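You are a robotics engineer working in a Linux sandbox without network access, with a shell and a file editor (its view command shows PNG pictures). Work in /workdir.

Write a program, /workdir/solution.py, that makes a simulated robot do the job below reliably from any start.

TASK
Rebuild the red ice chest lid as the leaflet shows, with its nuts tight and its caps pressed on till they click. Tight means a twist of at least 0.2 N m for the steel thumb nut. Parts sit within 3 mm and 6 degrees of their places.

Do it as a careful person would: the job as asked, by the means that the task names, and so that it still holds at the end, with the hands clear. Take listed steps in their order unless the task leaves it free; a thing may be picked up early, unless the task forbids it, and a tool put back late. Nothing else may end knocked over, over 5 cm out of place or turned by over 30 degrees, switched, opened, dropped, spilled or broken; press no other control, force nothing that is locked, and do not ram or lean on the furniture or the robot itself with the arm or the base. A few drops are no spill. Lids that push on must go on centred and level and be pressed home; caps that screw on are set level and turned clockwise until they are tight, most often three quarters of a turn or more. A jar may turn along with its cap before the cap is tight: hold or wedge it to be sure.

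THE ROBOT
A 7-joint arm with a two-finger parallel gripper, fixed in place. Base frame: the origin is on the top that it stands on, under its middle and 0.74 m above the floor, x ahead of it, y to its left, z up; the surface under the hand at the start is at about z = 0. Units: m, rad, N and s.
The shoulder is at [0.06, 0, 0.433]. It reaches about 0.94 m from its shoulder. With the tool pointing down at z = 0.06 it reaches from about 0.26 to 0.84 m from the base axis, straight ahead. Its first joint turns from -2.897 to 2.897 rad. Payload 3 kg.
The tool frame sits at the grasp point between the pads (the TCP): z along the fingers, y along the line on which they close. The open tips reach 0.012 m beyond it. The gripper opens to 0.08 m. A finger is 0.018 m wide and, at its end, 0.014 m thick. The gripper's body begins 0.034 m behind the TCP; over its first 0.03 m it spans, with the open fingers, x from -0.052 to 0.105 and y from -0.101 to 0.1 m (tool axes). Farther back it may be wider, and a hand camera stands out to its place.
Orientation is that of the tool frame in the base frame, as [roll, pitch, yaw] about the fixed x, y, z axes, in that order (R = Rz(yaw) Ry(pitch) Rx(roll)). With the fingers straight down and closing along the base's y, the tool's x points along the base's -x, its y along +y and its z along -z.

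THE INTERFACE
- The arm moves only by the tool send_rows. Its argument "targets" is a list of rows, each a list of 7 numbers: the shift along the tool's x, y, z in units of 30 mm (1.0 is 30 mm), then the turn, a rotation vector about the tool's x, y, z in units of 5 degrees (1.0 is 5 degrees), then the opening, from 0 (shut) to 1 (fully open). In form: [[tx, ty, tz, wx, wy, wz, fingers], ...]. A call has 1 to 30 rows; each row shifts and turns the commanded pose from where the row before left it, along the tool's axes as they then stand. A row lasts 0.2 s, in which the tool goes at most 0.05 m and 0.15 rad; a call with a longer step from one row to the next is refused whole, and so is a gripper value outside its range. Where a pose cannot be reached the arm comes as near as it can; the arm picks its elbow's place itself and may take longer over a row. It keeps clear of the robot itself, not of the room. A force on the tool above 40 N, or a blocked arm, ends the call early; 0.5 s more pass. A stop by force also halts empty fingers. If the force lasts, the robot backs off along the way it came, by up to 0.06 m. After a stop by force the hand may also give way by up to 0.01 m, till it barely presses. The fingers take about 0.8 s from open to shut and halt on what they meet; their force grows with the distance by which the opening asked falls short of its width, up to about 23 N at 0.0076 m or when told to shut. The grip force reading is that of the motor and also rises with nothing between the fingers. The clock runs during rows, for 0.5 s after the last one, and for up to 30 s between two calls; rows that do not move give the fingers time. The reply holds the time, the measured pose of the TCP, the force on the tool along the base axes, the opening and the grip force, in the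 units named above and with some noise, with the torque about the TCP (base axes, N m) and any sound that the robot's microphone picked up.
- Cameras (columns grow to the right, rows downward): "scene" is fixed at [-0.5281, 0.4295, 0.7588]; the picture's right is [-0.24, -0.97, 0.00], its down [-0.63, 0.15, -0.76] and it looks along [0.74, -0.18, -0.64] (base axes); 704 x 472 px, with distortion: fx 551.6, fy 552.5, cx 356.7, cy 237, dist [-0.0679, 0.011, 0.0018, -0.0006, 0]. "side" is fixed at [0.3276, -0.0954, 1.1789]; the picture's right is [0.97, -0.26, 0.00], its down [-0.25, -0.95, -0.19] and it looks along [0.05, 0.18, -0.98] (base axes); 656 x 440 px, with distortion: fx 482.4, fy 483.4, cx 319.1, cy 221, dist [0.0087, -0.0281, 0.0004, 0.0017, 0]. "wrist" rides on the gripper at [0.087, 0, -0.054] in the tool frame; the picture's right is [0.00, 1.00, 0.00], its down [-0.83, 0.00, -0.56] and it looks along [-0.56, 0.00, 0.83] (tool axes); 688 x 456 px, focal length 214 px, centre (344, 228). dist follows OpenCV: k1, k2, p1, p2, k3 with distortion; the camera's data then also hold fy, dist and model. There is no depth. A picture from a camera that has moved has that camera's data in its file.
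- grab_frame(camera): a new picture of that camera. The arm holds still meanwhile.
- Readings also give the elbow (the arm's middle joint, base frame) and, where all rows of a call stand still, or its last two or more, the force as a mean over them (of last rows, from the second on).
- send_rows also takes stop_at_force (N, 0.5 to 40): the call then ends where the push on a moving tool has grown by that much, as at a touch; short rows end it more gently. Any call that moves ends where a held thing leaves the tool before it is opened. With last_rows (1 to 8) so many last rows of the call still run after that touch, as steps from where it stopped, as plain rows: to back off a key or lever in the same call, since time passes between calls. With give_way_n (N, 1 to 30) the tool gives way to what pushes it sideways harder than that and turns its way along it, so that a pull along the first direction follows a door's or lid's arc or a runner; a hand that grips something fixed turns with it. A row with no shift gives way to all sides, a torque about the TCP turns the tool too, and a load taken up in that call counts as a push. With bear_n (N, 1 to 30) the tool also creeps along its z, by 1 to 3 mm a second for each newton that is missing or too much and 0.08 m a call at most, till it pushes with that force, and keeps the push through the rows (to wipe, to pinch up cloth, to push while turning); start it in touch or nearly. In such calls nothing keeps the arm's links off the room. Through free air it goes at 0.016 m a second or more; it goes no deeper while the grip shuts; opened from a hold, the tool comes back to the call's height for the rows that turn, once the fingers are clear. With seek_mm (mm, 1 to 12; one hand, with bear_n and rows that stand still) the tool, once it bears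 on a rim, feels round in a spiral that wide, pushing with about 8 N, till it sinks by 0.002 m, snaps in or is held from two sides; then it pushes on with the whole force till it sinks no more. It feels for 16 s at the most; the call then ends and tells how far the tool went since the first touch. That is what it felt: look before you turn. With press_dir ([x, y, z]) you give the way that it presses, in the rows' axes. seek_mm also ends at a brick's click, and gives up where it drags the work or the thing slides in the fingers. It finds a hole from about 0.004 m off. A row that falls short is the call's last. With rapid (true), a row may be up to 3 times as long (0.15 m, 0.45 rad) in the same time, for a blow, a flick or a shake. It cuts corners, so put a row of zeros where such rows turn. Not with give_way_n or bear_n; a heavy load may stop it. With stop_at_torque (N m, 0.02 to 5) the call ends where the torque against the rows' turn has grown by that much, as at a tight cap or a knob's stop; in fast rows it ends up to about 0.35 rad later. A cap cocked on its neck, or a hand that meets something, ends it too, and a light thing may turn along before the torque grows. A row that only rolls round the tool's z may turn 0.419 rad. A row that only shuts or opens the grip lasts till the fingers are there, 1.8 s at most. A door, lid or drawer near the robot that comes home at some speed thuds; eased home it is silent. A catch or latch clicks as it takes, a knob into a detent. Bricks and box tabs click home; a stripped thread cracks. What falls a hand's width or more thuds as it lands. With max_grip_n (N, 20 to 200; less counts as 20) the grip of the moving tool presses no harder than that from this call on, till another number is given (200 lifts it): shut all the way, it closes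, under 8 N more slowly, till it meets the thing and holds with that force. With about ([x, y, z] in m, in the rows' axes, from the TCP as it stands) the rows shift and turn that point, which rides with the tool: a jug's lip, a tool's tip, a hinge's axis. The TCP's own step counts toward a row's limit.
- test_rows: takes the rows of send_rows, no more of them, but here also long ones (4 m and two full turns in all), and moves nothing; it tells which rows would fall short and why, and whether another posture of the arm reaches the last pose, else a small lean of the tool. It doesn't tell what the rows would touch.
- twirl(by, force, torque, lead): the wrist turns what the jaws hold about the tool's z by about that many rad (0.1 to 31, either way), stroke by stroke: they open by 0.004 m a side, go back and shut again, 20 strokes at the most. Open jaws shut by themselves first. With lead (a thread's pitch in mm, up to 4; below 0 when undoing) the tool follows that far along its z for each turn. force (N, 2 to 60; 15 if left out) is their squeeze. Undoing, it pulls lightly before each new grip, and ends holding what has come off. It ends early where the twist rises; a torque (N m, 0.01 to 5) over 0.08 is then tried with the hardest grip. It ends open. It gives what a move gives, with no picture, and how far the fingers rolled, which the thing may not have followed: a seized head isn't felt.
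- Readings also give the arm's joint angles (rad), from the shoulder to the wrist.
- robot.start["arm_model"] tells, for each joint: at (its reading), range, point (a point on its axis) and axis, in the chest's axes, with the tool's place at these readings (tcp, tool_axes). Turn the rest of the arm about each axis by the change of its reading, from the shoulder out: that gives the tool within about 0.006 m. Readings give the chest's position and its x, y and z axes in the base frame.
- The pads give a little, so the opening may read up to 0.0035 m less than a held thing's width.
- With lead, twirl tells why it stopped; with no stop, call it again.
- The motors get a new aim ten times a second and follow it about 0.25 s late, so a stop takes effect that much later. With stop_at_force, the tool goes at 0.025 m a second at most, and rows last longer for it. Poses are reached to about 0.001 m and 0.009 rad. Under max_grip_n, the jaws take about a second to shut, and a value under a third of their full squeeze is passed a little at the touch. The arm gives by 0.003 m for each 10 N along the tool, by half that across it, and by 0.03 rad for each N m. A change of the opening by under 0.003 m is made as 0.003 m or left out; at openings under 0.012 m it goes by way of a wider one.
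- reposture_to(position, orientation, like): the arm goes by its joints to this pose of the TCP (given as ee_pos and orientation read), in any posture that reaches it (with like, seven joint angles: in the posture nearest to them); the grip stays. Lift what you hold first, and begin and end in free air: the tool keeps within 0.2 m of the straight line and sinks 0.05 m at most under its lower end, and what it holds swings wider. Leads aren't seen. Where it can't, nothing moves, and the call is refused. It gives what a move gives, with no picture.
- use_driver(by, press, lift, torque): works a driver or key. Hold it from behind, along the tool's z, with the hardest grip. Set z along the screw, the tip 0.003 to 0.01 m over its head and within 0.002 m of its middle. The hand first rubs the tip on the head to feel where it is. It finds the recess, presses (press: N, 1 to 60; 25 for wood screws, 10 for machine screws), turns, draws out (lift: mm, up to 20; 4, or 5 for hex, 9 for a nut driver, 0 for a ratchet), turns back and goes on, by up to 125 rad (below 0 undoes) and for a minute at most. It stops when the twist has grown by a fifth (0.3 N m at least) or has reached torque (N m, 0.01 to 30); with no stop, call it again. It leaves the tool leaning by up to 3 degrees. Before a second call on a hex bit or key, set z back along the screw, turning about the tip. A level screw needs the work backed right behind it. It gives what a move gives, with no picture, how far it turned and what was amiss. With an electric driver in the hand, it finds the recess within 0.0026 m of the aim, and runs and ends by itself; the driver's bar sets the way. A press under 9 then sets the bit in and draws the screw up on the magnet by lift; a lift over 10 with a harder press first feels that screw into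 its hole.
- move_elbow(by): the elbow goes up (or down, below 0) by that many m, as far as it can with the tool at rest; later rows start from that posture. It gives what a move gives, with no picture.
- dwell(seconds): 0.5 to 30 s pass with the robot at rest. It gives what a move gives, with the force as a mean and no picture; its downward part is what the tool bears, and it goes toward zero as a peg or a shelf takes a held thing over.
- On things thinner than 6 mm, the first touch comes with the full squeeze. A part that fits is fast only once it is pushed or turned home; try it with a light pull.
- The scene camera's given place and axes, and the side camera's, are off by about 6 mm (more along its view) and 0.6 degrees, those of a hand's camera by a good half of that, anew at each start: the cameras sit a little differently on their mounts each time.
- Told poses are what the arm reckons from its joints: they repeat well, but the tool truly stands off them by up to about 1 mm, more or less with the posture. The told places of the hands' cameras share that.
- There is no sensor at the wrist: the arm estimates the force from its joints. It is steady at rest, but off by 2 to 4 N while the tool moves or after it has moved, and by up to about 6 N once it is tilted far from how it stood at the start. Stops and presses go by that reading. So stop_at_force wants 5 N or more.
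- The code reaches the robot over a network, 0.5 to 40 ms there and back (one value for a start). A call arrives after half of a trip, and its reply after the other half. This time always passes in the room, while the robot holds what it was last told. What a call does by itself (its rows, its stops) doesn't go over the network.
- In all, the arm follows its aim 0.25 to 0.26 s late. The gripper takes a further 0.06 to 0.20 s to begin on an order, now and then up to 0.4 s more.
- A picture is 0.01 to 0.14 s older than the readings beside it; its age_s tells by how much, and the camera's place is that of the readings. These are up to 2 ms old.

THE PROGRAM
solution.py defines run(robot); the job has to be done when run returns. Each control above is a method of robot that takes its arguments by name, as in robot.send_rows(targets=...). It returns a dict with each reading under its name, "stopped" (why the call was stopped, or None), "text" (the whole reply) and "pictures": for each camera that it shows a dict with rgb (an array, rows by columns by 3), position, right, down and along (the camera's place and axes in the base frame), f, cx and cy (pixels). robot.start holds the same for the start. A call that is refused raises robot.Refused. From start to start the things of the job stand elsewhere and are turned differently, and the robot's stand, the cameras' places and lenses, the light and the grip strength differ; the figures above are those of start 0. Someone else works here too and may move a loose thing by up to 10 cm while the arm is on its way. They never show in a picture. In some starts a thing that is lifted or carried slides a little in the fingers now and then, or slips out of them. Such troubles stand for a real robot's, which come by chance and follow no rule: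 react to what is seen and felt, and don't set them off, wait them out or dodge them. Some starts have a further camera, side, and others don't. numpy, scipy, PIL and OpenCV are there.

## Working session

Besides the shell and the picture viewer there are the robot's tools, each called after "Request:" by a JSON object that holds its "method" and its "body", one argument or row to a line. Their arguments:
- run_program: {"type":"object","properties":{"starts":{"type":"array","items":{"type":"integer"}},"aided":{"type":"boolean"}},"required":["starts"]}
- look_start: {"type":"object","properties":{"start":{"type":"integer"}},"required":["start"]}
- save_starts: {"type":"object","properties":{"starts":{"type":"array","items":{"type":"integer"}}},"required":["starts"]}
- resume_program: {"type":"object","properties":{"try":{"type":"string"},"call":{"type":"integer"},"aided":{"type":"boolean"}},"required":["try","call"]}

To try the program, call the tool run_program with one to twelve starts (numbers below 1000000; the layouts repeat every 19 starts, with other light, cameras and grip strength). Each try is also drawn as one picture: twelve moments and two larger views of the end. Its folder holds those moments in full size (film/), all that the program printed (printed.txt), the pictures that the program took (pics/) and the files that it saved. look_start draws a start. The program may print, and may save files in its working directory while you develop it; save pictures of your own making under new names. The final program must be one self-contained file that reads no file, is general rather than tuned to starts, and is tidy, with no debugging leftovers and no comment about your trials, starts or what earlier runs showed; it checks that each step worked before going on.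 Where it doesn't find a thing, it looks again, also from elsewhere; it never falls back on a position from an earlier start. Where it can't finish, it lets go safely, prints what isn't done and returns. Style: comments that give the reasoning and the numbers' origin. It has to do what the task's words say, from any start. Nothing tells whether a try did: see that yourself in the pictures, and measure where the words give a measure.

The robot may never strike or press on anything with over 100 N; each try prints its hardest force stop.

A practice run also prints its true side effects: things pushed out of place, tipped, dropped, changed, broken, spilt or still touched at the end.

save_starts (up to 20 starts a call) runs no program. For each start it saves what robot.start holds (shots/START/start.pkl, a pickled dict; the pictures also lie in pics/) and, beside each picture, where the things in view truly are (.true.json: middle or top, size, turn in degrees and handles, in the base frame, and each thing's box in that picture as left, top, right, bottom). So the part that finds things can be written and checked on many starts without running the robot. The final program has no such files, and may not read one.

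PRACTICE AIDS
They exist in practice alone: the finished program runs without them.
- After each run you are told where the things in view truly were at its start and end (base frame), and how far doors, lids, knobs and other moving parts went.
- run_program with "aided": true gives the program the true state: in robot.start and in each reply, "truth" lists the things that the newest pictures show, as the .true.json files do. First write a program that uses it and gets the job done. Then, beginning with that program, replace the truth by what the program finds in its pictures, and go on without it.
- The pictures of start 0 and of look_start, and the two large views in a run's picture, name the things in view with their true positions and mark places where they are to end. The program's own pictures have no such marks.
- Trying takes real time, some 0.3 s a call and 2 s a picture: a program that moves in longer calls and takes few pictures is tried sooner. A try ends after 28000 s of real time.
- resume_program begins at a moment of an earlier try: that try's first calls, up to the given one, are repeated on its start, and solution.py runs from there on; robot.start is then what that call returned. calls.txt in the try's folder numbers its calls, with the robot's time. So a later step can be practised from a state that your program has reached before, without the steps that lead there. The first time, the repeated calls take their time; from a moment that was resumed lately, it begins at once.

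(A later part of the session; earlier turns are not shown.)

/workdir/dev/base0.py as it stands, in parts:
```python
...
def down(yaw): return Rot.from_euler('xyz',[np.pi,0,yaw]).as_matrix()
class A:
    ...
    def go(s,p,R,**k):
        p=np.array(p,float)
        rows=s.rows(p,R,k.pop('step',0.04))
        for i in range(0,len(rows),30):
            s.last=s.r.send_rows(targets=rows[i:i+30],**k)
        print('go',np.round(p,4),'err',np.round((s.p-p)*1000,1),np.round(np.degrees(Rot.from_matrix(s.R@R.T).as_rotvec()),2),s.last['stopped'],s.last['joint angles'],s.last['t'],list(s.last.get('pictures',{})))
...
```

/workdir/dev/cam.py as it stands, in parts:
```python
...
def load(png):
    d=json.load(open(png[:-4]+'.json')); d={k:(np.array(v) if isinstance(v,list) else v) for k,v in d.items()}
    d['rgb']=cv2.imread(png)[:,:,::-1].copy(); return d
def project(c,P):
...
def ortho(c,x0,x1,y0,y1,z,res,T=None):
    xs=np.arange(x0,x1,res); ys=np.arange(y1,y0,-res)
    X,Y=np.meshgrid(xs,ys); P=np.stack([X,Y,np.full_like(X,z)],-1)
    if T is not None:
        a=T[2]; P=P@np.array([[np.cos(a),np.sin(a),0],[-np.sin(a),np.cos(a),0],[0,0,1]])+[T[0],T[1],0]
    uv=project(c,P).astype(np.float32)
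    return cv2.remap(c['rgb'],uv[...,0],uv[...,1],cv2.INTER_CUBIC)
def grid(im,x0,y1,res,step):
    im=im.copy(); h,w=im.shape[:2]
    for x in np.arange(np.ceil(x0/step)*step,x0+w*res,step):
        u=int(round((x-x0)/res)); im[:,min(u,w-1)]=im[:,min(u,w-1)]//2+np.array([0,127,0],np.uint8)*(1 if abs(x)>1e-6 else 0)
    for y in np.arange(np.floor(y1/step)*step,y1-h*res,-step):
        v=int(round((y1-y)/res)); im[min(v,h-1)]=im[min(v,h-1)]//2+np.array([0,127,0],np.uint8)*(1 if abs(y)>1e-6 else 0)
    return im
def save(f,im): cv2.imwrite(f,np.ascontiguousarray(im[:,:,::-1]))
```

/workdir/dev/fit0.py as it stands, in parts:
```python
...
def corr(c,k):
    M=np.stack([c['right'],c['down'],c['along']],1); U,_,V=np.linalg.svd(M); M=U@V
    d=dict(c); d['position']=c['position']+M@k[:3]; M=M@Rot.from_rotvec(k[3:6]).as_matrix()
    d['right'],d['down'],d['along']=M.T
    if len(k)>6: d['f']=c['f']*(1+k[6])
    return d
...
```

View /tmp/a.png

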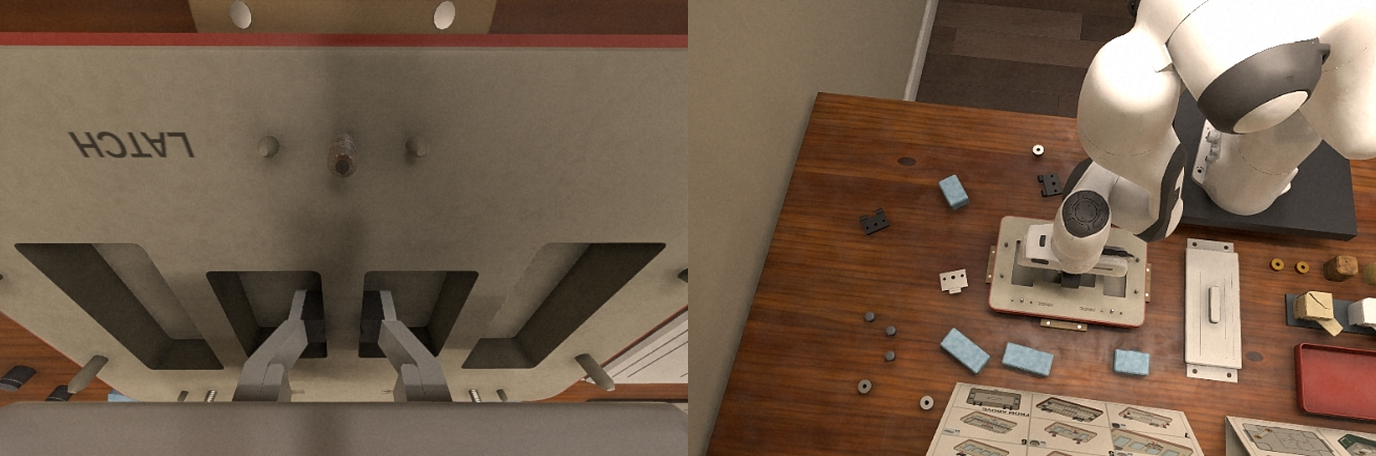

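```bash
cd /workdir; cat > dev/m1.py <<'EOF'
import sys,glob; sys.path.insert(0,'dev')
from fit0 import *
x=np.load('/tmp/k17.npy'); k=x[:6].copy(); dz=x[10]-0.026
k[:3]+=dz*np.array([0,0.5627,0.8267])
print(k); np.save('/tmp/kk17.npy',k)
fs=sorted(glob.glob('runs/004_start17/pics/*wrist.png'))[10:]
r=0.00015
def o(f,T,z,w=0.036): return grid(ortho(corr(load(f),k),-w,w,-w,w,z,r,T),-w,w,r,0.01)
g=lambda im:(255*(im/255.)**0.6).astype(np.uint8)
H=(0.065,-0.368,np.radians(-161)); L=(0.306,-0.535,np.radians(108))
row1=[g(o(fs[i],H,0.005)) for i in (0,1,2)]+[g(o(fs[6],(-0.011,-0.402,0),0.018))]
row2=[o(fs[i],L,0.005) for i in (4,5)]+[g(o(fs[9],(0.086,-0.302,0),0.017)),g(o(fs[11],(0.086,-0.302,0),0.017))]
save('/tmp/a.png',np.vstack([np.hstack(row1),np.hstack(row2)]))
EOF
python3 dev/m1.py
```

```text
[ 0.00034976  0.00270261 -0.004012    0.0008497   0.00197352  0.00035337]
```

View /tmp/a.png

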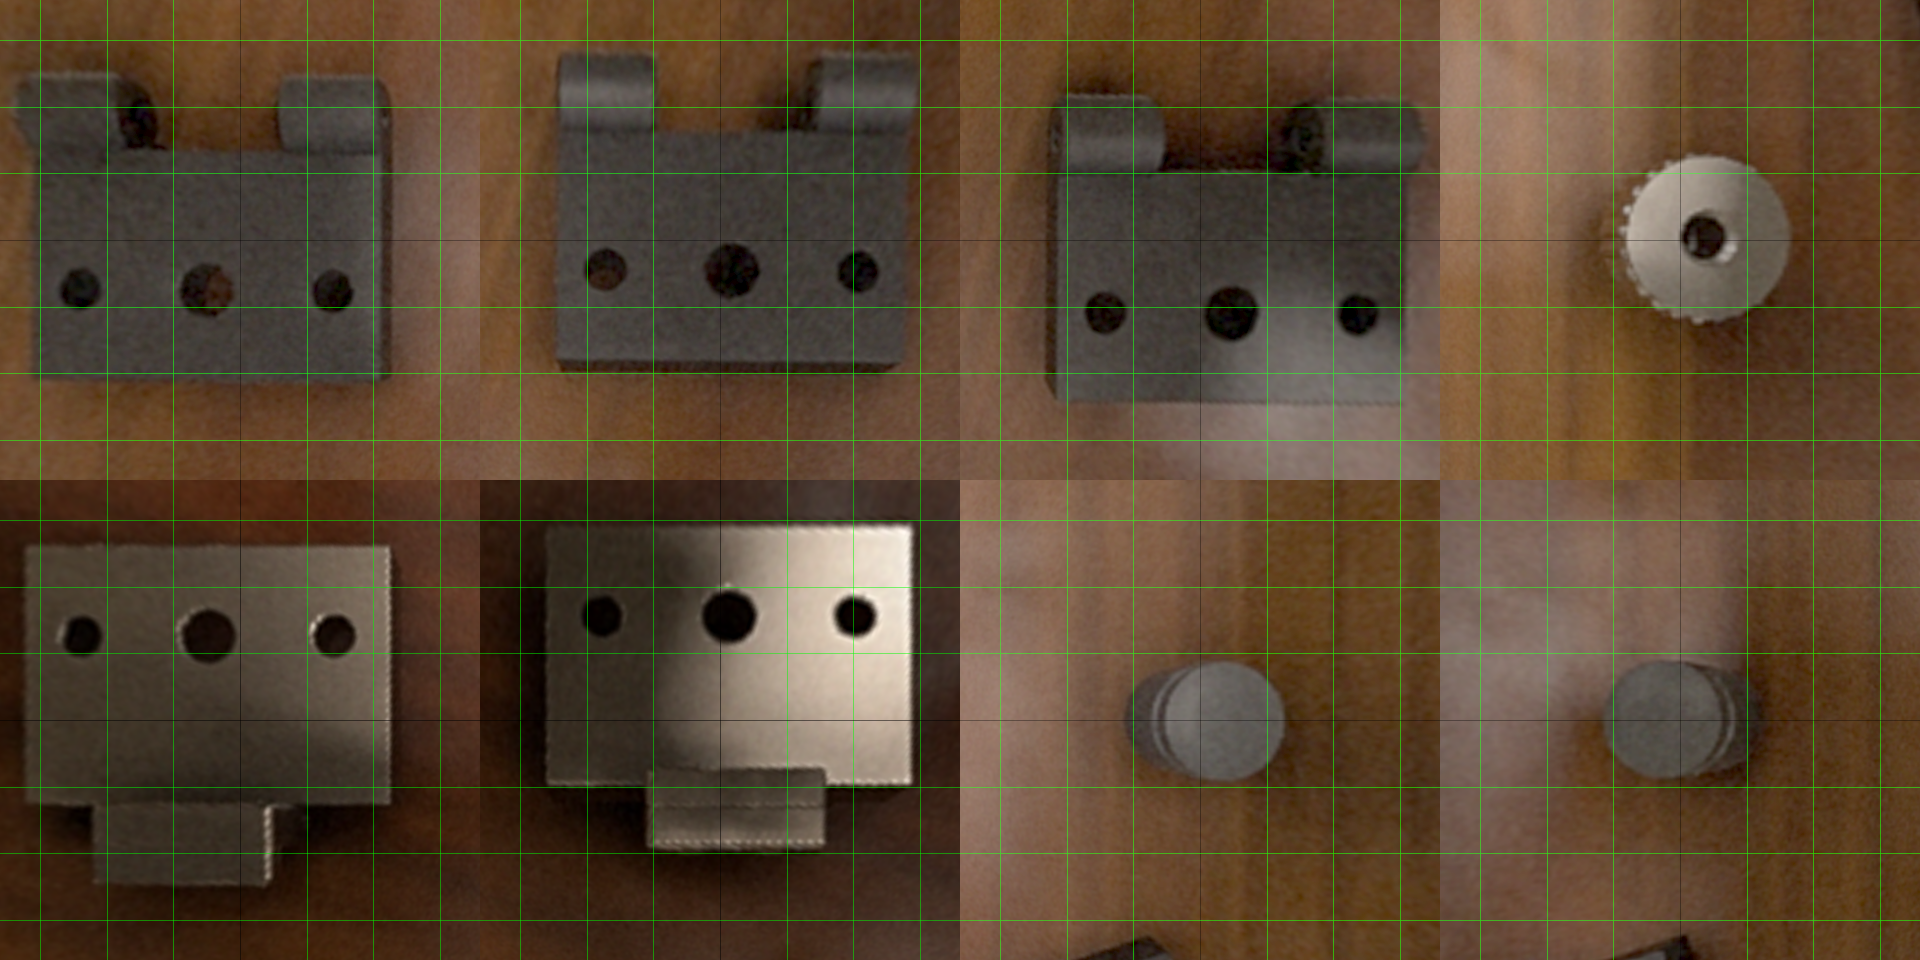

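```bash
cd /workdir; sed -i 's/\[0,0.5627,0.8267\]/[0,-0.5627,0.8267]/' dev/m1.py; python3 dev/m1.py
```

```text
[ 0.00034976 -0.00033607 -0.004012    0.0008497   0.00197352  0.00035337]
```

View /tmp/a.png

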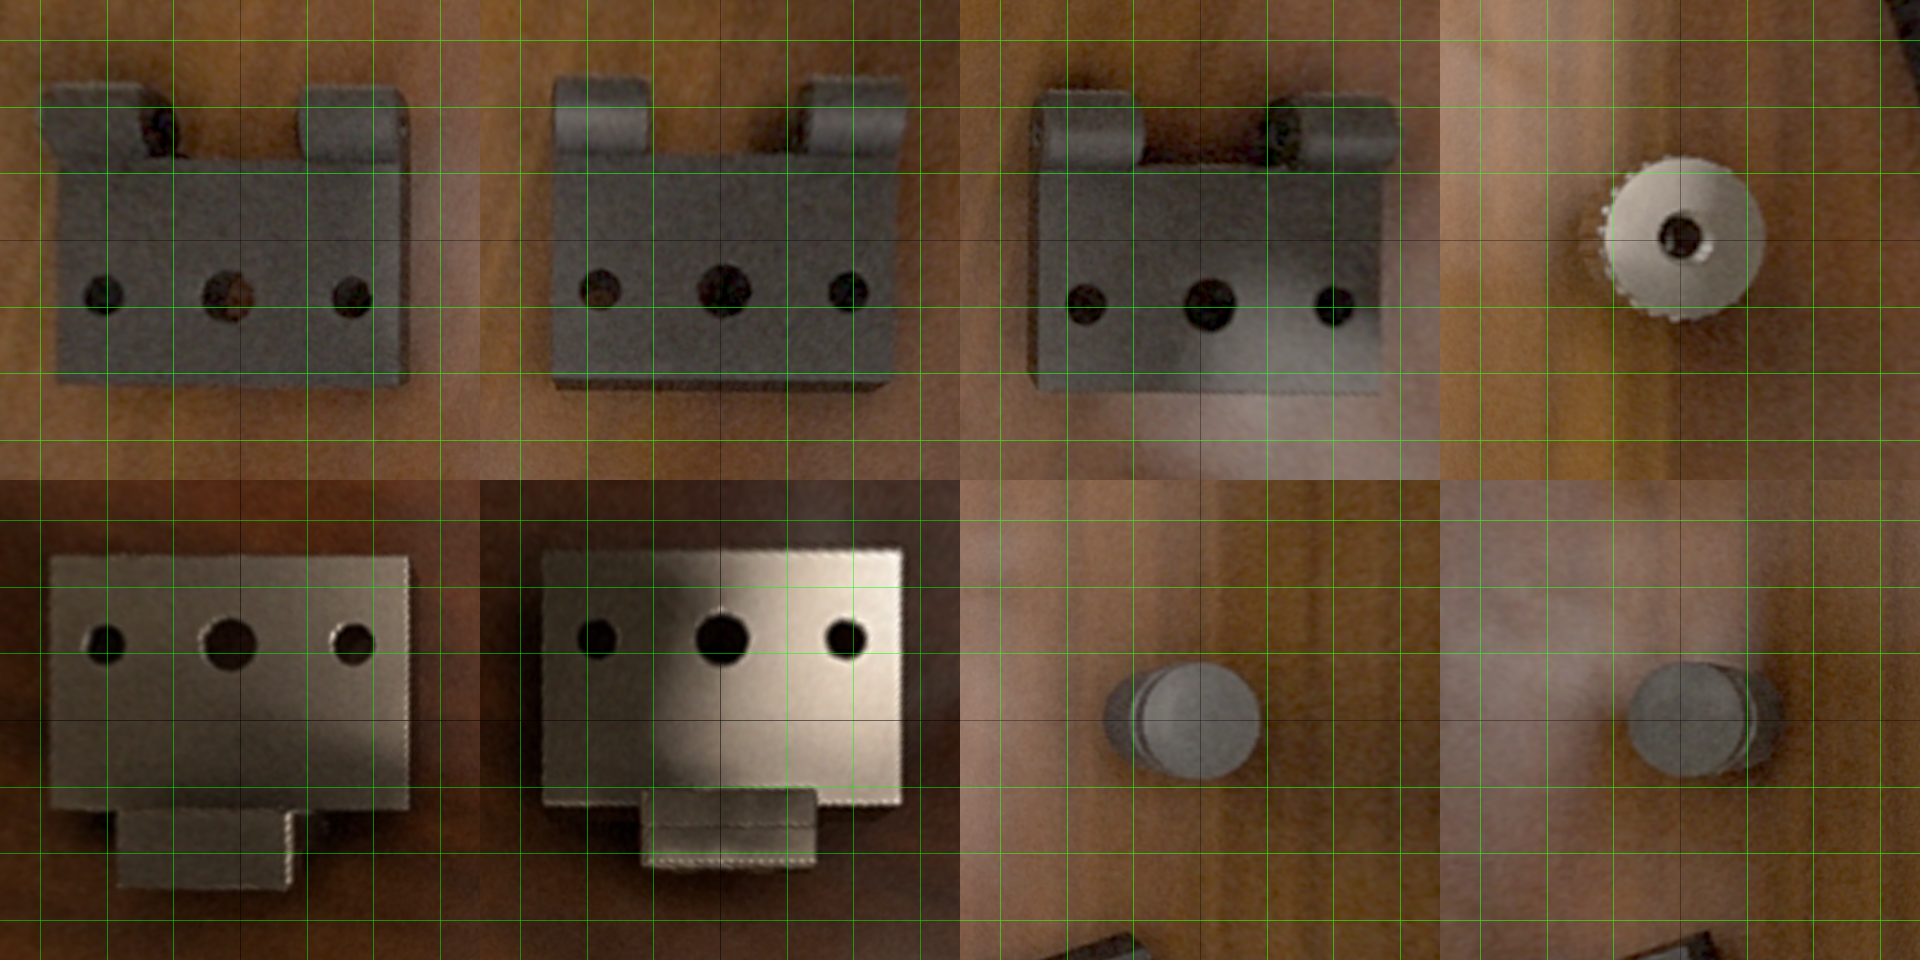

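```bash
cd /workdir; cat > dev/m2.py <<'EOF'
import sys,glob; sys.path.insert(0,'dev')
from fit0 import *
x=np.load('/tmp/k17.npy'); k=np.load('/tmp/kk17.npy'); T=x[7:10]
fs=sorted(glob.glob('runs/004_start17/pics/*wrist.png'))[1:10]+['runs/003_start17/pics/%s_wrist.png'%s for s in ('002','022','024','026')]
r=0.00016
def o(f,cx,cy,z,w=0.03,h=0.016): return grid(ortho(corr(load(f),k),cx-w,cx+w-1e-6,cy-h+1e-6,cy+h,z,r,T),cx-w,cy+h,r,0.01)
rows=[]
for z in (0.026,0.043):
    rows.append(np.hstack([o(fs[i],0,-0.076,z) for i in (10,11,12,2,4)]))
    rows.append(np.hstack([o(fs[i],0.085,0.076,z) for i in (0,1,2,3,4)]))
    rows.append(np.hstack([o(fs[i],0.128,0.032,z) for i in (0,1,2,4,12)]))
save('/tmp/a.png',np.vstack(rows))
EOF
python3 dev/m2.py
```

```text
(no output)
```

View /tmp/a.png

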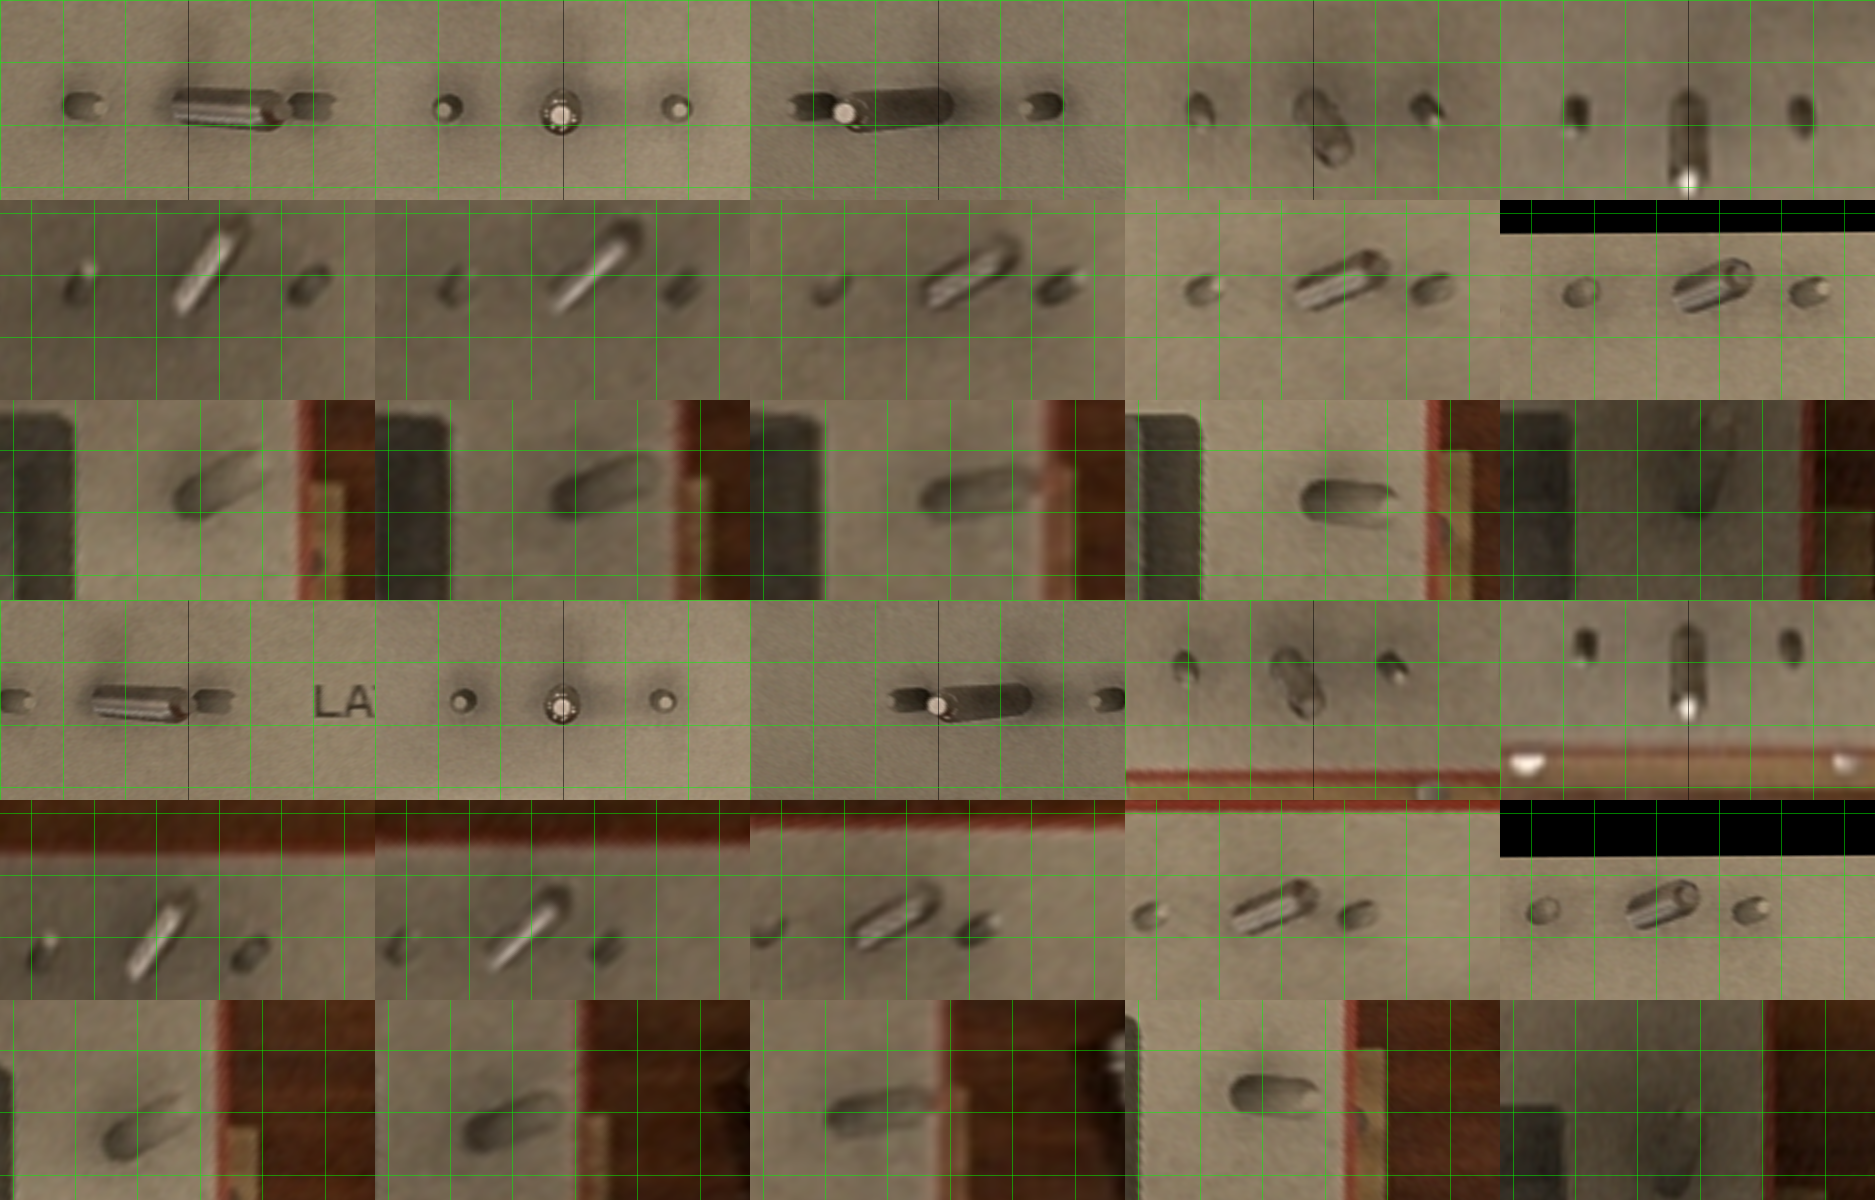

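```bash
cd /workdir; cat dev/base0.py > solution.py; cat >> solution.py <<'EOF'
def run(robot):
    a=A(robot)
    a.go([0.32,-0.2,0.32],down(np.pi)); a.go([0.40,0.0,0.3],down(np.pi))
    def test(poses):
        p0,R0=a.p,a.R; rows=[]
        for p,R in poses:
            p=np.array(p,float)
            rows.append([*(R0.T@(p-p0)/0.03),*(Rot.from_matrix(R0.T@R).as_rotvec()/np.radians(5)),0.3]); p0,R0=p,R
        t=time.time()
        return robot.test_rows(targets=[[float(v) for v in r] for r in rows])['text']
    def ori(yaw,tilt): return down(np.radians(yaw))@Rot.from_euler('y',np.radians(tilt)).as_matrix()
    for (x,y,z,yaw,tilt) in [(0.21,0.183,0.05,180,0),(0.21,0.183,0.05,0,0),(0.21,0.183,0.05,15,0),(0.21,0.183,0.05,-15,0),(0.21,0.183,0.05,30,0),(0.21,0.183,0.05,-30,0),(0.21,0.183,0.05,45,0),(0.21,0.183,0.05,90,0),
        (0.25,0.183,0.05,90,0),(0.26,0.183,0.05,90,0),(0.27,0.183,0.05,90,0),(0.28,0.183,0.05,90,0),
        (0.26,0,0.05,90,0),(0.27,0,0.05,90,0),(0.28,0,0.05,90,0),(0.30,0,0.05,90,0),(0.26,0.09,0.05,90,0),(0.26,0,0.05,180,0),(0.26,0,0.05,10,0),(0.24,0,0.05,10,0),(0.22,0,0.05,10,0),(0.2,0,0.05,10,0),(0.184,0,0.05,10,0),
        (0.184,0,0.04,10,-20),(0.184,0,0.04,10,20),(0.184,0,0.04,180,-45),(0.184,0,0.04,180,45),(0.171,-0.055,0.015,180,45),(0.171,-0.055,0.015,180,-45),(0.171,-0.055,0.015,180,60),(0.171,-0.055,0.015,180,-60),
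        (0.08,0.228,0.05,90,0),(0.08,0.228,0.05,90,20),(0.08,0.228,0.05,90,-20),(0.08,0.228,0.05,270,30),(0.08,0.228,0.05,270,-30),(0.08,0.25,0.05,90,0),(0.08,0.26,0.05,90,0),(0.08,0.27,0.05,90,0),(0.08,0.28,0.05,90,0),
        (0.89,0,0.013,180,0),(0.89,0,0.013,180,20),(0.89,0,0.013,180,-20),(0.85,0,0.013,180,0),(0.82,0,0.013,180,0)]:
        R=ori(yaw,tilt); P=np.array([x,y,z])
        far=np.array([x*1.0+0.1*(x<0.5),y*1.4,0.25])
        print((x,y,z,yaw,tilt),np.round(R[:,2],2),test([(far,ori((yaw+180)/2,0)),(far,R),(P-R[:,2]*0.1,R),(P,R)]).replace('would fall short','wfs'))
EOF
```

```text
(no output)
```

Request:
{"method": "run_program", "body": {
  "starts": [7]
}}

```text
start 7: the program ran to its end; ended at 5 s after 47 calls; force stops 0; side effects: none; picture: runs/006_start7/film.png
truly, at the start (base frame, m): long foam block middle [0.429, -0.098, 0.015], turned -88.0 degrees; short foam block middle [0.43, 0.183, 0.015], turned 94.0 degrees; short foam block middle [0.417, -0.174, 0.015], turned 147.0 degrees; long foam block middle [0.422, 0.036, 0.015], turned -103.0 degrees; lid liner middle [0.223, 0.264, 0.016], turned -10.0 degrees; hinge leaf middle [0.169, -0.215, 0.006], turned 123.0 degrees; hinge leaf middle [0.311, -0.405, 0.006], turned -64.0 degrees; latch catch middle [0.521, -0.285, 0.008], turned -37.0 degrees; steel thumb nut middle [0.192, -0.42, 0.009], turned 42.0 degrees; steel thumb nut middle [0.186, -0.337, 0.009], turned 124.0 degrees; steel thumb nut middle [0.386, -0.379, 0.009], turned 69.0 degrees; press cap middle [0.251, -0.19, 0.009], turned 177.0 degrees; press cap middle [0.206, -0.278, 0.009], turned -97.0 degrees; press cap middle [0.286, -0.327, 0.009], turned -63.0 degrees; press cap middle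 [-0.011, -0.143, 0.009], turned -1.0 degrees
truly, at the end (base frame, m): long foam block middle [0.429, -0.098, 0.015], turned -88.0 degrees; short foam block middle [0.43, 0.183, 0.015], turned 94.0 degrees; short foam block middle [0.417, -0.174, 0.015], turned 147.0 degrees; long foam block middle [0.422, 0.036, 0.015], turned -103.0 degrees; lid liner middle [0.223, 0.264, 0.016], turned -10.0 degrees; hinge leaf middle [0.169, -0.215, 0.006], turned 123.0 degrees; hinge leaf middle [0.311, -0.405, 0.006], turned -64.0 degrees; latch catch middle [0.521, -0.285, 0.008], turned -37.0 degrees; steel thumb nut middle [0.192, -0.42, 0.009], turned 42.0 degrees; steel thumb nut middle [0.186, -0.337, 0.009], turned 124.0 degrees; steel thumb nut middle [0.386, -0.379, 0.009], turned 69.0 degrees; press cap middle [0.251, -0.19, 0.009], turned 177.0 degrees; press cap middle [0.206, -0.278, 0.009], turned -97.0 degrees; press cap middle [0.286, -0.327, 0.009], turned -63.0 degrees; press cap middle [-0.011, -0.143, 0.009], turned -1.0 degrees; lid leaflet middle [0.592, -0.01, 0.133], turned -90.0 degrees
.0 m and 0.07 rad; no clear posture reaches the last pose from here; it does with the tool turned by [-0.524, 0.0, 0.0] rad about the base axes)
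(0.08, 0.228, 0.05, 90, 20) [ 0.    0.34 -0.94] wfs: row 3, 4 (row 3: joint 5 at its end (1 is at the shoulder); short by 0.036 m and 0.0 rad; no clear posture reaches the last pose from here)
(0.08, 0.228, 0.05, 90, -20) [ 0.   -0.34 -0.94] wfs: row 2, 3, 4 (row 2: the arm would meet the robot's body; short by 0.0 m and 0.297 rad; no clear posture reaches the last pose from here; it does with the tool turned by [-0.192, -0.175, 0.07] rad about the base axes)
(0.08, 0.228, 0.05, 270, 30) [-0.   -0.5  -0.87] every row is in reach
(0.08, 0.228, 0.05, 270, -30) [ 0.    0.5  -0.87] wfs: row 2, 3, 4 (row 2: joint 4 at its end (1 is at the shoulder); short by 0.0 m and 0.052 rad; no clear posture reaches the last pose from here)
(0.08, 0.25, 0.05, 90, 0) [ 0. -0. -1.] wfs: row 2, 3, 4 (row 2: the arm would meet the robot's body; short by 0.0 m and 0.087 rad; no clear posture reaches the last pose from here; it does with the tool turned by [-0.367, -0.367, 0.0] rad about the base axes)
(0.08, 0.26, 0.05, 90, 0) [ 0. -0. -1.] wfs: row 2, 3, 4 (row 2: the arm would meet the robot's body; short by 0.0 m and 0.122 rad; no clear posture reaches the last pose from here; it does with the tool turned by [-0.192, -0.192, 0.0] rad about the base axes)
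(0.08, 0.27, 0.05, 90, 0) [ 0. -0. -1.] wfs: row 2, 3, 4 (row 2: the arm would meet the robot's body; short by 0.0 m and 0.157 rad; another posture of the arm reaches the last pose)
(0.08, 0.28, 0.05, 90, 0) [ 0. -0. -1.] wfs: row 2, 3, 4 (row 2: the arm would meet the robot's body; short by 0.0 m and 0.209 rad; another posture of the arm reaches the last pose)
(0.89, 0, 0.013, 180, 0) [ 0.  0. -1.] wfs: row 1, 2, 3, 4 (row 1: the arm is stretched; short by 0.023 m and 0.0 rad; no clear posture reaches the last pose from here)
(0.89, 0, 0.013, 180, 20) [-0.34  0.   -0.94] wfs: row 1, 2, 3, 4 (row 1: the arm is stretched; short by 0.023 m and 0.0 rad; no clear posture reaches the last pose from here)
(0.89, 0, 0.013, 180, -20) [ 0.34  0.   -0.94] wfs: row 1, 4 (row 1: the arm is stretched; short by 0.023 m and 0.0 rad; no clear posture reaches the last pose from here)
(0.85, 0, 0.013, 180, 0) [ 0.  0. -1.] wfs: row 4 (row 4: the arm is stretched; short by 0.05 m and 0.0 rad; no clear posture reaches the last pose from here)
(0.82, 0, 0.013, 180, 0) [ 0.  0. -1.] every row is in reach
```

```bash
cd /workdir; sed -e 's/ (1 is at the shoulder)//; s/no clear posture reaches the last pose from here/NOPOST/; s/another posture of the arm reaches the last pose/OTHER/; s/the arm would meet the robot.s body/BODY/; s/rad about the base axes//; s/it does with the tool turned by/w/' runs/006_start7/printed.txt | head -34
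```

```text
go [ 0.32 -0.2   0.32] err [ 0.2  0.1 -0.6] [-0.21  0.11 -0.03] None [-0.874, -0.527, 0.253, 2.896, 0.176, 0.766, -0.784] 1.6 []
go [0.4 0.  0.3] err [-0.3  0.2  1.7] [-0.21  0.   -0.03] None [-0.539, -0.496, 0.62, 2.868, 0.419, 0.735, -0.3] 3.3 []
(0.21, 0.183, 0.05, 180, 0) [ 0.  0. -1.] wfs: row 4 (row 4: BODY; short by 0.006 m and 0.0 rad; NOPOST; w [-0.192, 0.192, 0.0] )
(0.21, 0.183, 0.05, 0, 0) [ 0. -0. -1.] wfs: row 2, 3, 4 (row 2: BODY; short by 0.0 m and 1.257 rad; OTHER)
(0.21, 0.183, 0.05, 15, 0) [ 0. -0. -1.] wfs: row 2, 3, 4 (row 2: BODY; short by 0.0 m and 1.012 rad; OTHER)
(0.21, 0.183, 0.05, -15, 0) [-0. -0. -1.] wfs: row 2, 3, 4 (row 2: BODY; short by 0.0 m and 1.553 rad; OTHER)
(0.21, 0.183, 0.05, 30, 0) [ 0. -0. -1.] wfs: row 2, 3, 4 (row 2: BODY; short by 0.0 m and 0.733 rad; OTHER)
(0.21, 0.183, 0.05, -30, 0) [-0. -0. -1.] wfs: row 2, 3, 4 (row 2: BODY; short by 0.0 m and 1.815 rad; NOPOST; w [-0.227, 0.122, 0.0] )
(0.21, 0.183, 0.05, 45, 0) [ 0. -0. -1.] wfs: row 2, 3, 4 (row 2: BODY; short by 0.0 m and 0.489 rad; OTHER)
(0.21, 0.183, 0.05, 90, 0) [ 0. -0. -1.] wfs: row 4 (row 4: BODY; short by 0.034 m and 0.0 rad; NOPOST; w [0.0, 0.524, 0.0] )
(0.25, 0.183, 0.05, 90, 0) [ 0. -0. -1.] every row is in reach
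(0.26, 0.183, 0.05, 90, 0) [ 0. -0. -1.] every row is in reach
(0.27, 0.183, 0.05, 90, 0) [ 0. -0. -1.] every row is in reach
(0.28, 0.183, 0.05, 90, 0) [ 0. -0. -1.] every row is in reach
(0.26, 0, 0.05, 90, 0) [ 0. -0. -1.] wfs: row 3, 4 (row 3: joint 4 at its end; short by 0.08 m and 0.0 rad; OTHER)
(0.27, 0, 0.05, 90, 0) [ 0. -0. -1.] wfs: row 3 (row 3: joint 4 at its end; short by 0.065 m and 0.0 rad; OTHER)
(0.28, 0, 0.05, 90, 0) [ 0. -0. -1.] wfs: row 3 (row 3: joint 4 at its end; short by 0.039 m and 0.0 rad; OTHER)
(0.3, 0, 0.05, 90, 0) [ 0. -0. -1.] every row is in reach
(0.26, 0.09, 0.05, 90, 0) [ 0. -0. -1.] wfs: row 3 (row 3: joint 4 at its end; short by 0.046 m and 0.0 rad; OTHER)
(0.26, 0, 0.05, 180, 0) [ 0.  0. -1.] wfs: row 3, 4 (row 3: joint 4 at its end; short by 0.08 m and 0.0 rad; OTHER)
(0.26, 0, 0.05, 10, 0) [ 0. -0. -1.] wfs: row 3, 4 (row 3: joint 4, 7 at its end; short by 0.083 m and 0.0 rad; OTHER)
(0.24, 0, 0.05, 10, 0) [ 0. -0. -1.] wfs: row 3, 4 (row 3: joint 2, 4, 7 at its end; short by 0.118 m and 0.0 rad; OTHER)
(0.22, 0, 0.05, 10, 0) [ 0. -0. -1.] wfs: row 3, 4 (row 3: joint 2, 4, 7 at its end; short by 0.14 m and 0.0 rad; OTHER)
(0.2, 0, 0.05, 10, 0) [ 0. -0. -1.] wfs: row 1, 2, 3, 4 (row 1: joint 2, 4 at its end; short by 0.018 m and 0.209 rad; NOPOST; w [-0.209, 0.157, 0.0] )
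(0.184, 0, 0.05, 10, 0) [ 0. -0. -1.] wfs: row 1, 2, 3, 4 (row 1: joint 2, 4 at its end; short by 0.034 m and 0.384 rad; NOPOST; w [-0.087, 0.524, 0.0] )
(0.184, 0, 0.04, 10, -20) [-0.34 -0.06 -0.94] wfs: row 1, 2, 3, 4 (row 1: joint 2, 4 at its end; short by 0.034 m and 0.384 rad; OTHER)
(0.184, 0, 0.04, 10, 20) [ 0.34  0.06 -0.94] wfs: row 1, 2, 3, 4 (row 1: joint 2, 4 at its end; short by 0.034 m and 0.384 rad; NOPOST)
(0.184, 0, 0.04, 180, -45) [ 0.71 -0.   -0.71] wfs: row 1, 2, 3, 4 (row 1: joint 4 at its end; short by 0.037 m and 0.0 rad; NOPOST)
(0.184, 0, 0.04, 180, 45) [-0.71  0.   -0.71] wfs: row 1, 2, 4 (row 1: joint 4 at its end; short by 0.037 m and 0.0 rad; NOPOST; w [-0.14, 0.192, 0.14] )
(0.171, -0.055, 0.015, 180, 45) [-0.71  0.   -0.71] wfs: row 1, 2 (row 1: joint 2, 4 at its end; short by 0.046 m and 0.0 rad; NOPOST; w [-0.14, 0.192, 0.14] )
(0.171, -0.055, 0.015, 180, -45) [ 0.71 -0.   -0.71] wfs: row 1, 2, 3, 4 (row 1: joint 2, 4 at its end; short by 0.046 m and 0.0 rad; NOPOST)
(0.171, -0.055, 0.015, 180, 60) [-0.87  0.   -0.5 ] wfs: row 1 (row 1: joint 2, 4 at its end; short by 0.046 m and 0.0 rad; OTHER)
(0.171, -0.055, 0.015, 180, -60) [ 0.87 -0.   -0.5 ] wfs: row 1, 2, 3, 4 (row 1: joint 2, 4 at its end; short by 0.046 m and 0.0 rad; NOPOST)
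(0.08, 0.228, 0.05, 90, 0) [ 0. -0. -1.] wfs: row 2, 3, 4 (row 2: BODY; short by 0.0 m and 0.07 rad; NOPOST; w [-0.524, 0.0, 0.0] )
```

```bash
cd /workdir; cat dev/base0.py > solution.py; cat >> solution.py <<'EOF'
def run(robot):
    a=A(robot)
    c=robot.start['pictures']['scene']
    al=np.array(c['along']); dn=np.array(c['down']); rt=np.array(c['right'])
    P=np.array(c['position'])+al*0.42+dn*0.09
    print(P,al)
    out=[]
    for ang in (0,90,180,270):
        z=dn; x=al*np.cos(np.radians(ang))+rt*np.sin(np.radians(ang)); R=np.stack([x,np.cross(z,x),z],1)
        try:
            a.last=robot.reposture_to(position=list(map(float,P)),orientation=list(map(float,Rot.from_matrix(R).as_euler('xyz'))))
            print(a.last['t'],a.last['joint angles'])
            r=robot.grab_frame(camera='scene'); out.append((a.p,a.R,r['pictures']['scene']))
        except robot.Refused as e: print(e)
    pickle.dump(out,open('hand.pkl','wb'))
    # how closely is `like` followed?
    for like in ([0,-0.2,0,2.5,0,0.8,0],[-0.8,-0.2,0.8,2.5,0.3,0.8,0],[0.8,-0.3,-0.8,2.5,-0.3,0.8,0],[0,-0.2,0,2.5,0,0.8,0]):
        t=time.time()
        a.last=robot.reposture_to(position=[0.55,0,0.25],orientation=[np.pi,0,np.pi],like=like); print(like,a.last['t'],a.last['joint angles'],time.time()-t)
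    for like in ([-0.8,0.5,0.8,2.3,-0.5,0.5,0.5],[0,0.4,0,2.3,0,0.5,0]):
        a.last=robot.reposture_to(position=[0.6,0,0.15],orientation=[np.pi,0,np.pi],like=like); print(like,a.last['t'],a.last['joint angles'])
        for i in range(3):
            a.go([0.6,0,0.1],down(np.pi)); a.go([0.6,0,0.15],down(np.pi))
        print(robot.move_elbow(by=0.2)['text'])
EOF
```

```text
(no output)
```

Request:
{"method": "run_program", "body": {
  "starts": [1]
}}

```text
start 1: the program ran to its end; ended at 40 s after 28 calls; force stops 0; side effects: none; picture: runs/007_start1/film.png
truly, at the start (base frame, m): long foam block middle [0.297, -0.432, 0.015], turned 104.0 degrees; short foam block middle [0.562, -0.426, 0.015], turned 52.0 degrees; short foam block middle [0.089, -0.339, 0.015], turned 168.0 degrees; long foam block middle [0.44, -0.455, 0.015], turned -100.0 degrees; lid liner middle [0.665, -0.207, 0.016], turned -82.0 degrees; hinge leaf middle [0.168, -0.351, 0.006], turned -118.0 degrees; hinge leaf middle [0.202, -0.432, 0.006], turned -23.0 degrees; latch catch middle [0.123, -0.461, 0.008], turned 94.0 degrees; steel thumb nut middle [0.024, -0.517, 0.009], turned -73.0 degrees; steel thumb nut middle [0.153, -0.176, 0.009], turned 125.0 degrees; steel thumb nut middle [0.172, -0.065, 0.009], turned 107.0 degrees; press cap middle [0.239, -0.001, 0.009], turned -6.0 degrees; press cap middle [0.238, -0.115, 0.009], turned -51.0 degrees; press cap middle [0.139, -0.251, 0.009], turned -85.0 degrees; press cap middle [-0.037, -0.28, 0.009], turned -124.0 degrees; lid shell middle [0.39, -0.26, 0.022], turned 180.0 degrees
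truly, at the end (base frame, m): long foam block middle [0.297, -0.432, 0.015], turned 104.0 degrees; short foam block middle [0.562, -0.426, 0.015], turned 52.0 degrees; short foam block middle [0.089, -0.339, 0.015], turned 168.0 degrees; long foam block middle [0.44, -0.455, 0.015], turned -100.0 degrees; lid liner middle [0.665, -0.207, 0.016], turned -82.0 degrees; hinge leaf middle [0.168, -0.351, 0.006], turned -118.0 degrees; hinge leaf middle [0.202, -0.432, 0.006], turned -23.0 degrees; latch catch middle [0.123, -0.461, 0.008], turned 94.0 degrees; steel thumb nut middle [0.024, -0.517, 0.009], turned -73.0 degrees; steel thumb nut middle [0.153, -0.176, 0.009], turned 125.0 degrees; steel thumb nut middle [0.172, -0.065, 0.009], turned 107.0 degrees; press cap middle [0.239, -0.001, 0.009], turned -6.0 degrees; press cap middle [0.238, -0.115, 0.009], turned -51.0 degrees; press cap middle [0.139, -0.251, 0.009], turned -85.0 degrees; press cap middle [-0.037, -0.28, 0.009], turned -124.0 degrees; brass thumb nut middle [0.805, -0.19, 0.006], turned -180.0 degrees
5, 0.8, 2.3, -0.5, 0.5, 0.5] 25.3 [-0.661, 0.602, 0.606, 2.197, -0.691, 0.532, 0.471]
go [0.6 0.  0.1] err [ 0.3  0.6 -0.1] [0.15 0.11 0.09] None [-0.572, 0.717, 0.497, 2.143, -0.77, 0.466, 0.529] 26.3 []
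go [0.6  0.   0.15] err [-0.1  0.3  1. ] [0.03 0.   0.09] None [-0.648, 0.593, 0.593, 2.201, -0.667, 0.529, 0.457] 27.2 []
go [0.6 0.  0.1] err [ 0.3 -0.6 -0.3] [ 0.03  0.11 -0.38] None [-0.579, 0.719, 0.503, 2.143, -0.777, 0.469, 0.541] 28.1 []
go [0.6  0.   0.15] err [-1.1  0.4  0. ] [-0.02 -0.23  0.02] None [-0.653, 0.597, 0.597, 2.203, -0.679, 0.525, 0.468] 29.1 []
go [0.6 0.  0.1] err [ 0.8 -0.   0.2] [-0.02 -0.11  0.09] None [-0.579, 0.719, 0.503, 2.142, -0.784, 0.468, 0.538] 30.0 []
go [0.6  0.   0.15] err [-1.1  0.5 -0.4] [ 0.09  0.29 -0.03] None [-0.654, 0.602, 0.6, 2.196, -0.674, 0.539, 0.463] 30.9 []
t: 32.1
ee_pos: [0.5996, 0.0, 0.15]
orientation: [3.14, -0.007, -3.141]
force: [-0.1, -1.2, 0.3]
ft_torque: [0.13, -0.06, 0.07]
opening: 0.0799
gripper_force: 0.1
joint angles: [-0.34, 0.513, 0.307, 2.222, -0.34, 0.456, 0.237]
elbow: [0.2789, -0.051, 0.67]
out of reach, approached as far as the arm can: row 1
chest position: [-0.0001, 0.0001, 0.433]
chest axes: [[1.0, 0.0001, 0.0], [-0.0001, 1.0, 0.0], [0.0, 0.0, 1.0]]
[0, 0.4, 0, 2.3, 0, 0.5, 0] 33.4 [-0.003, 0.485, 0.003, 2.236, -0.003, 0.421, 0.003]
go [0.6 0.  0.1] err [ 0.6 -0.5 -0.3] [-0.09  0.11 -0.02] None [-0.003, 0.618, 0.002, 2.192, -0.007, 0.333, 0.005] 34.3 []
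go [0.6  0.   0.15] err [-0.3 -0.2  0. ] [ 0.03 -0.   -0.02] None [-0.003, 0.483, 0.003, 2.238, -0.005, 0.421, 0.005] 35.4 []
go [0.6 0.  0.1] err [-0.3  0.4 -0.2] [-0.09  0.11 -0.02] None [-0.002, 0.614, 0.002, 2.196, -0.007, 0.332, 0.007] 36.3 []
go [0.6  0.   0.15] err [-0.4 -0.6  0.1] [-0.09 -0.11 -0.02] None [-0.005, 0.483, 0.003, 2.241, -0.005, 0.415, 0.003] 37.2 []
go [0.6 0.  0.1] err [0.5 0.4 0.3] [ 0.21 -0.17 -0.02] None [-0.009, 0.614, 0.009, 2.197, -0.002, 0.326, 0.0] 38.1 []
go [0.6  0.   0.15] err [-0.2 -0.1 -0.3] [-0.09 -0.11 -0.03] None [-0.003, 0.485, 0.003, 2.239, -0.007, 0.417, 0.005] 39.2 []
t: 40.0
ee_pos: [0.5999, -0.0002, 0.1496]
orientation: [-3.14, 0.002, 3.141]
force: [-0.5, -1.2, -0.3]
ft_torque: [0.18, -0.07, 0.05]
opening: 0.0799
gripper_force: 0.1
joint angles: [-0.005, 0.485, 0.003, 2.239, -0.007, 0.417, 0.005]
elbow: [0.2799, -0.001, 0.6739]
out of reach, approached as far as the arm can: row 1
chest position: [-0.0001, 0.0001, 0.433]
chest axes: [[1.0, 0.0, 0.0], [0.0, 1.0, 0.0], [0.0, 0.0, 1.0]]
```

```bash
cd /workdir; head -10 runs/007_start1/printed.txt; python3 - <<'EOF'
import sys; sys.path.insert(0,'dev')
from cam import *
H=pickle.load(open('runs/007_start1/hand.pkl','rb'))
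ims=[]
for p,R,c in H:
    al=c['along']; r=0.0006
    ax=0 if abs(R[:,0]@al)<0.5 else 1
    U,V=np.meshgrid(np.arange(-0.14,0.14,r),np.arange(-0.30,0.03,r))
    P=p+U[...,None]*R[:,ax]+V[...,None]*R[:,2]
    uv=project(c,P).astype(np.float32)
    ims.append(grid(cv2.remap(c['rgb'],uv[...,0],uv[...,1],cv2.INTER_CUBIC),-0.14,0.30,r,0.02)); print(ax,R.T@(c['position']-p))
save('/tmp/a.png',np.hstack(ims))
EOF
```

```text
[0.744547 0.123655 0.302956] [-0.6234 -0.4915 -0.6081]
1.9 [-0.204, 0.48, 0.435, 1.984, 0.702, 0.187, -1.194]
4.4 [0.387, 0.457, -0.202, 1.925, 1.18, 0.375, 0.094]
7.2 [0.785, 0.557, -0.674, 1.902, 1.417, 0.56, 1.585]
13.8 [-0.134, 0.468, 0.361, 1.974, 0.782, 0.209, -2.82]
[0, -0.2, 0, 2.5, 0, 0.8, 0] 18.4 [0.073, 0.136, -0.072, 2.433, 0.014, 0.571, -0.012] 3.890152931213379
[-0.8, -0.2, 0.8, 2.5, 0.3, 0.8, 0] 19.8 [-0.407, 0.15, 0.398, 2.428, -0.099, 0.581, 0.066] 1.149310827255249
[0.8, -0.3, -0.8, 2.5, -0.3, 0.8, 0] 22.0 [0.485, 0.155, -0.473, 2.428, 0.131, 0.583, -0.089] 3.159931182861328
[0, -0.2, 0, 2.5, 0, 0.8, 0] 23.5 [0.012, 0.138, -0.01, 2.429, 0.003, 0.579, 0.002] 1.4669609069824219
[-0.8, 0.5, 0.8, 2.3, -0.5, 0.5, 0.5] 25.3 [-0.661, 0.602, 0.606, 2.197, -0.691, 0.532, 0.471]
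1 [-0.4194141   0.00067447 -0.09119265]
0 [-1.35699085e-04  4.19472091e-01 -8.91352140e-02]
1 [ 4.20082698e-01 -1.92958494e-04 -8.94323751e-02]
0 [-0.00088714 -0.41980299 -0.09129149]
```

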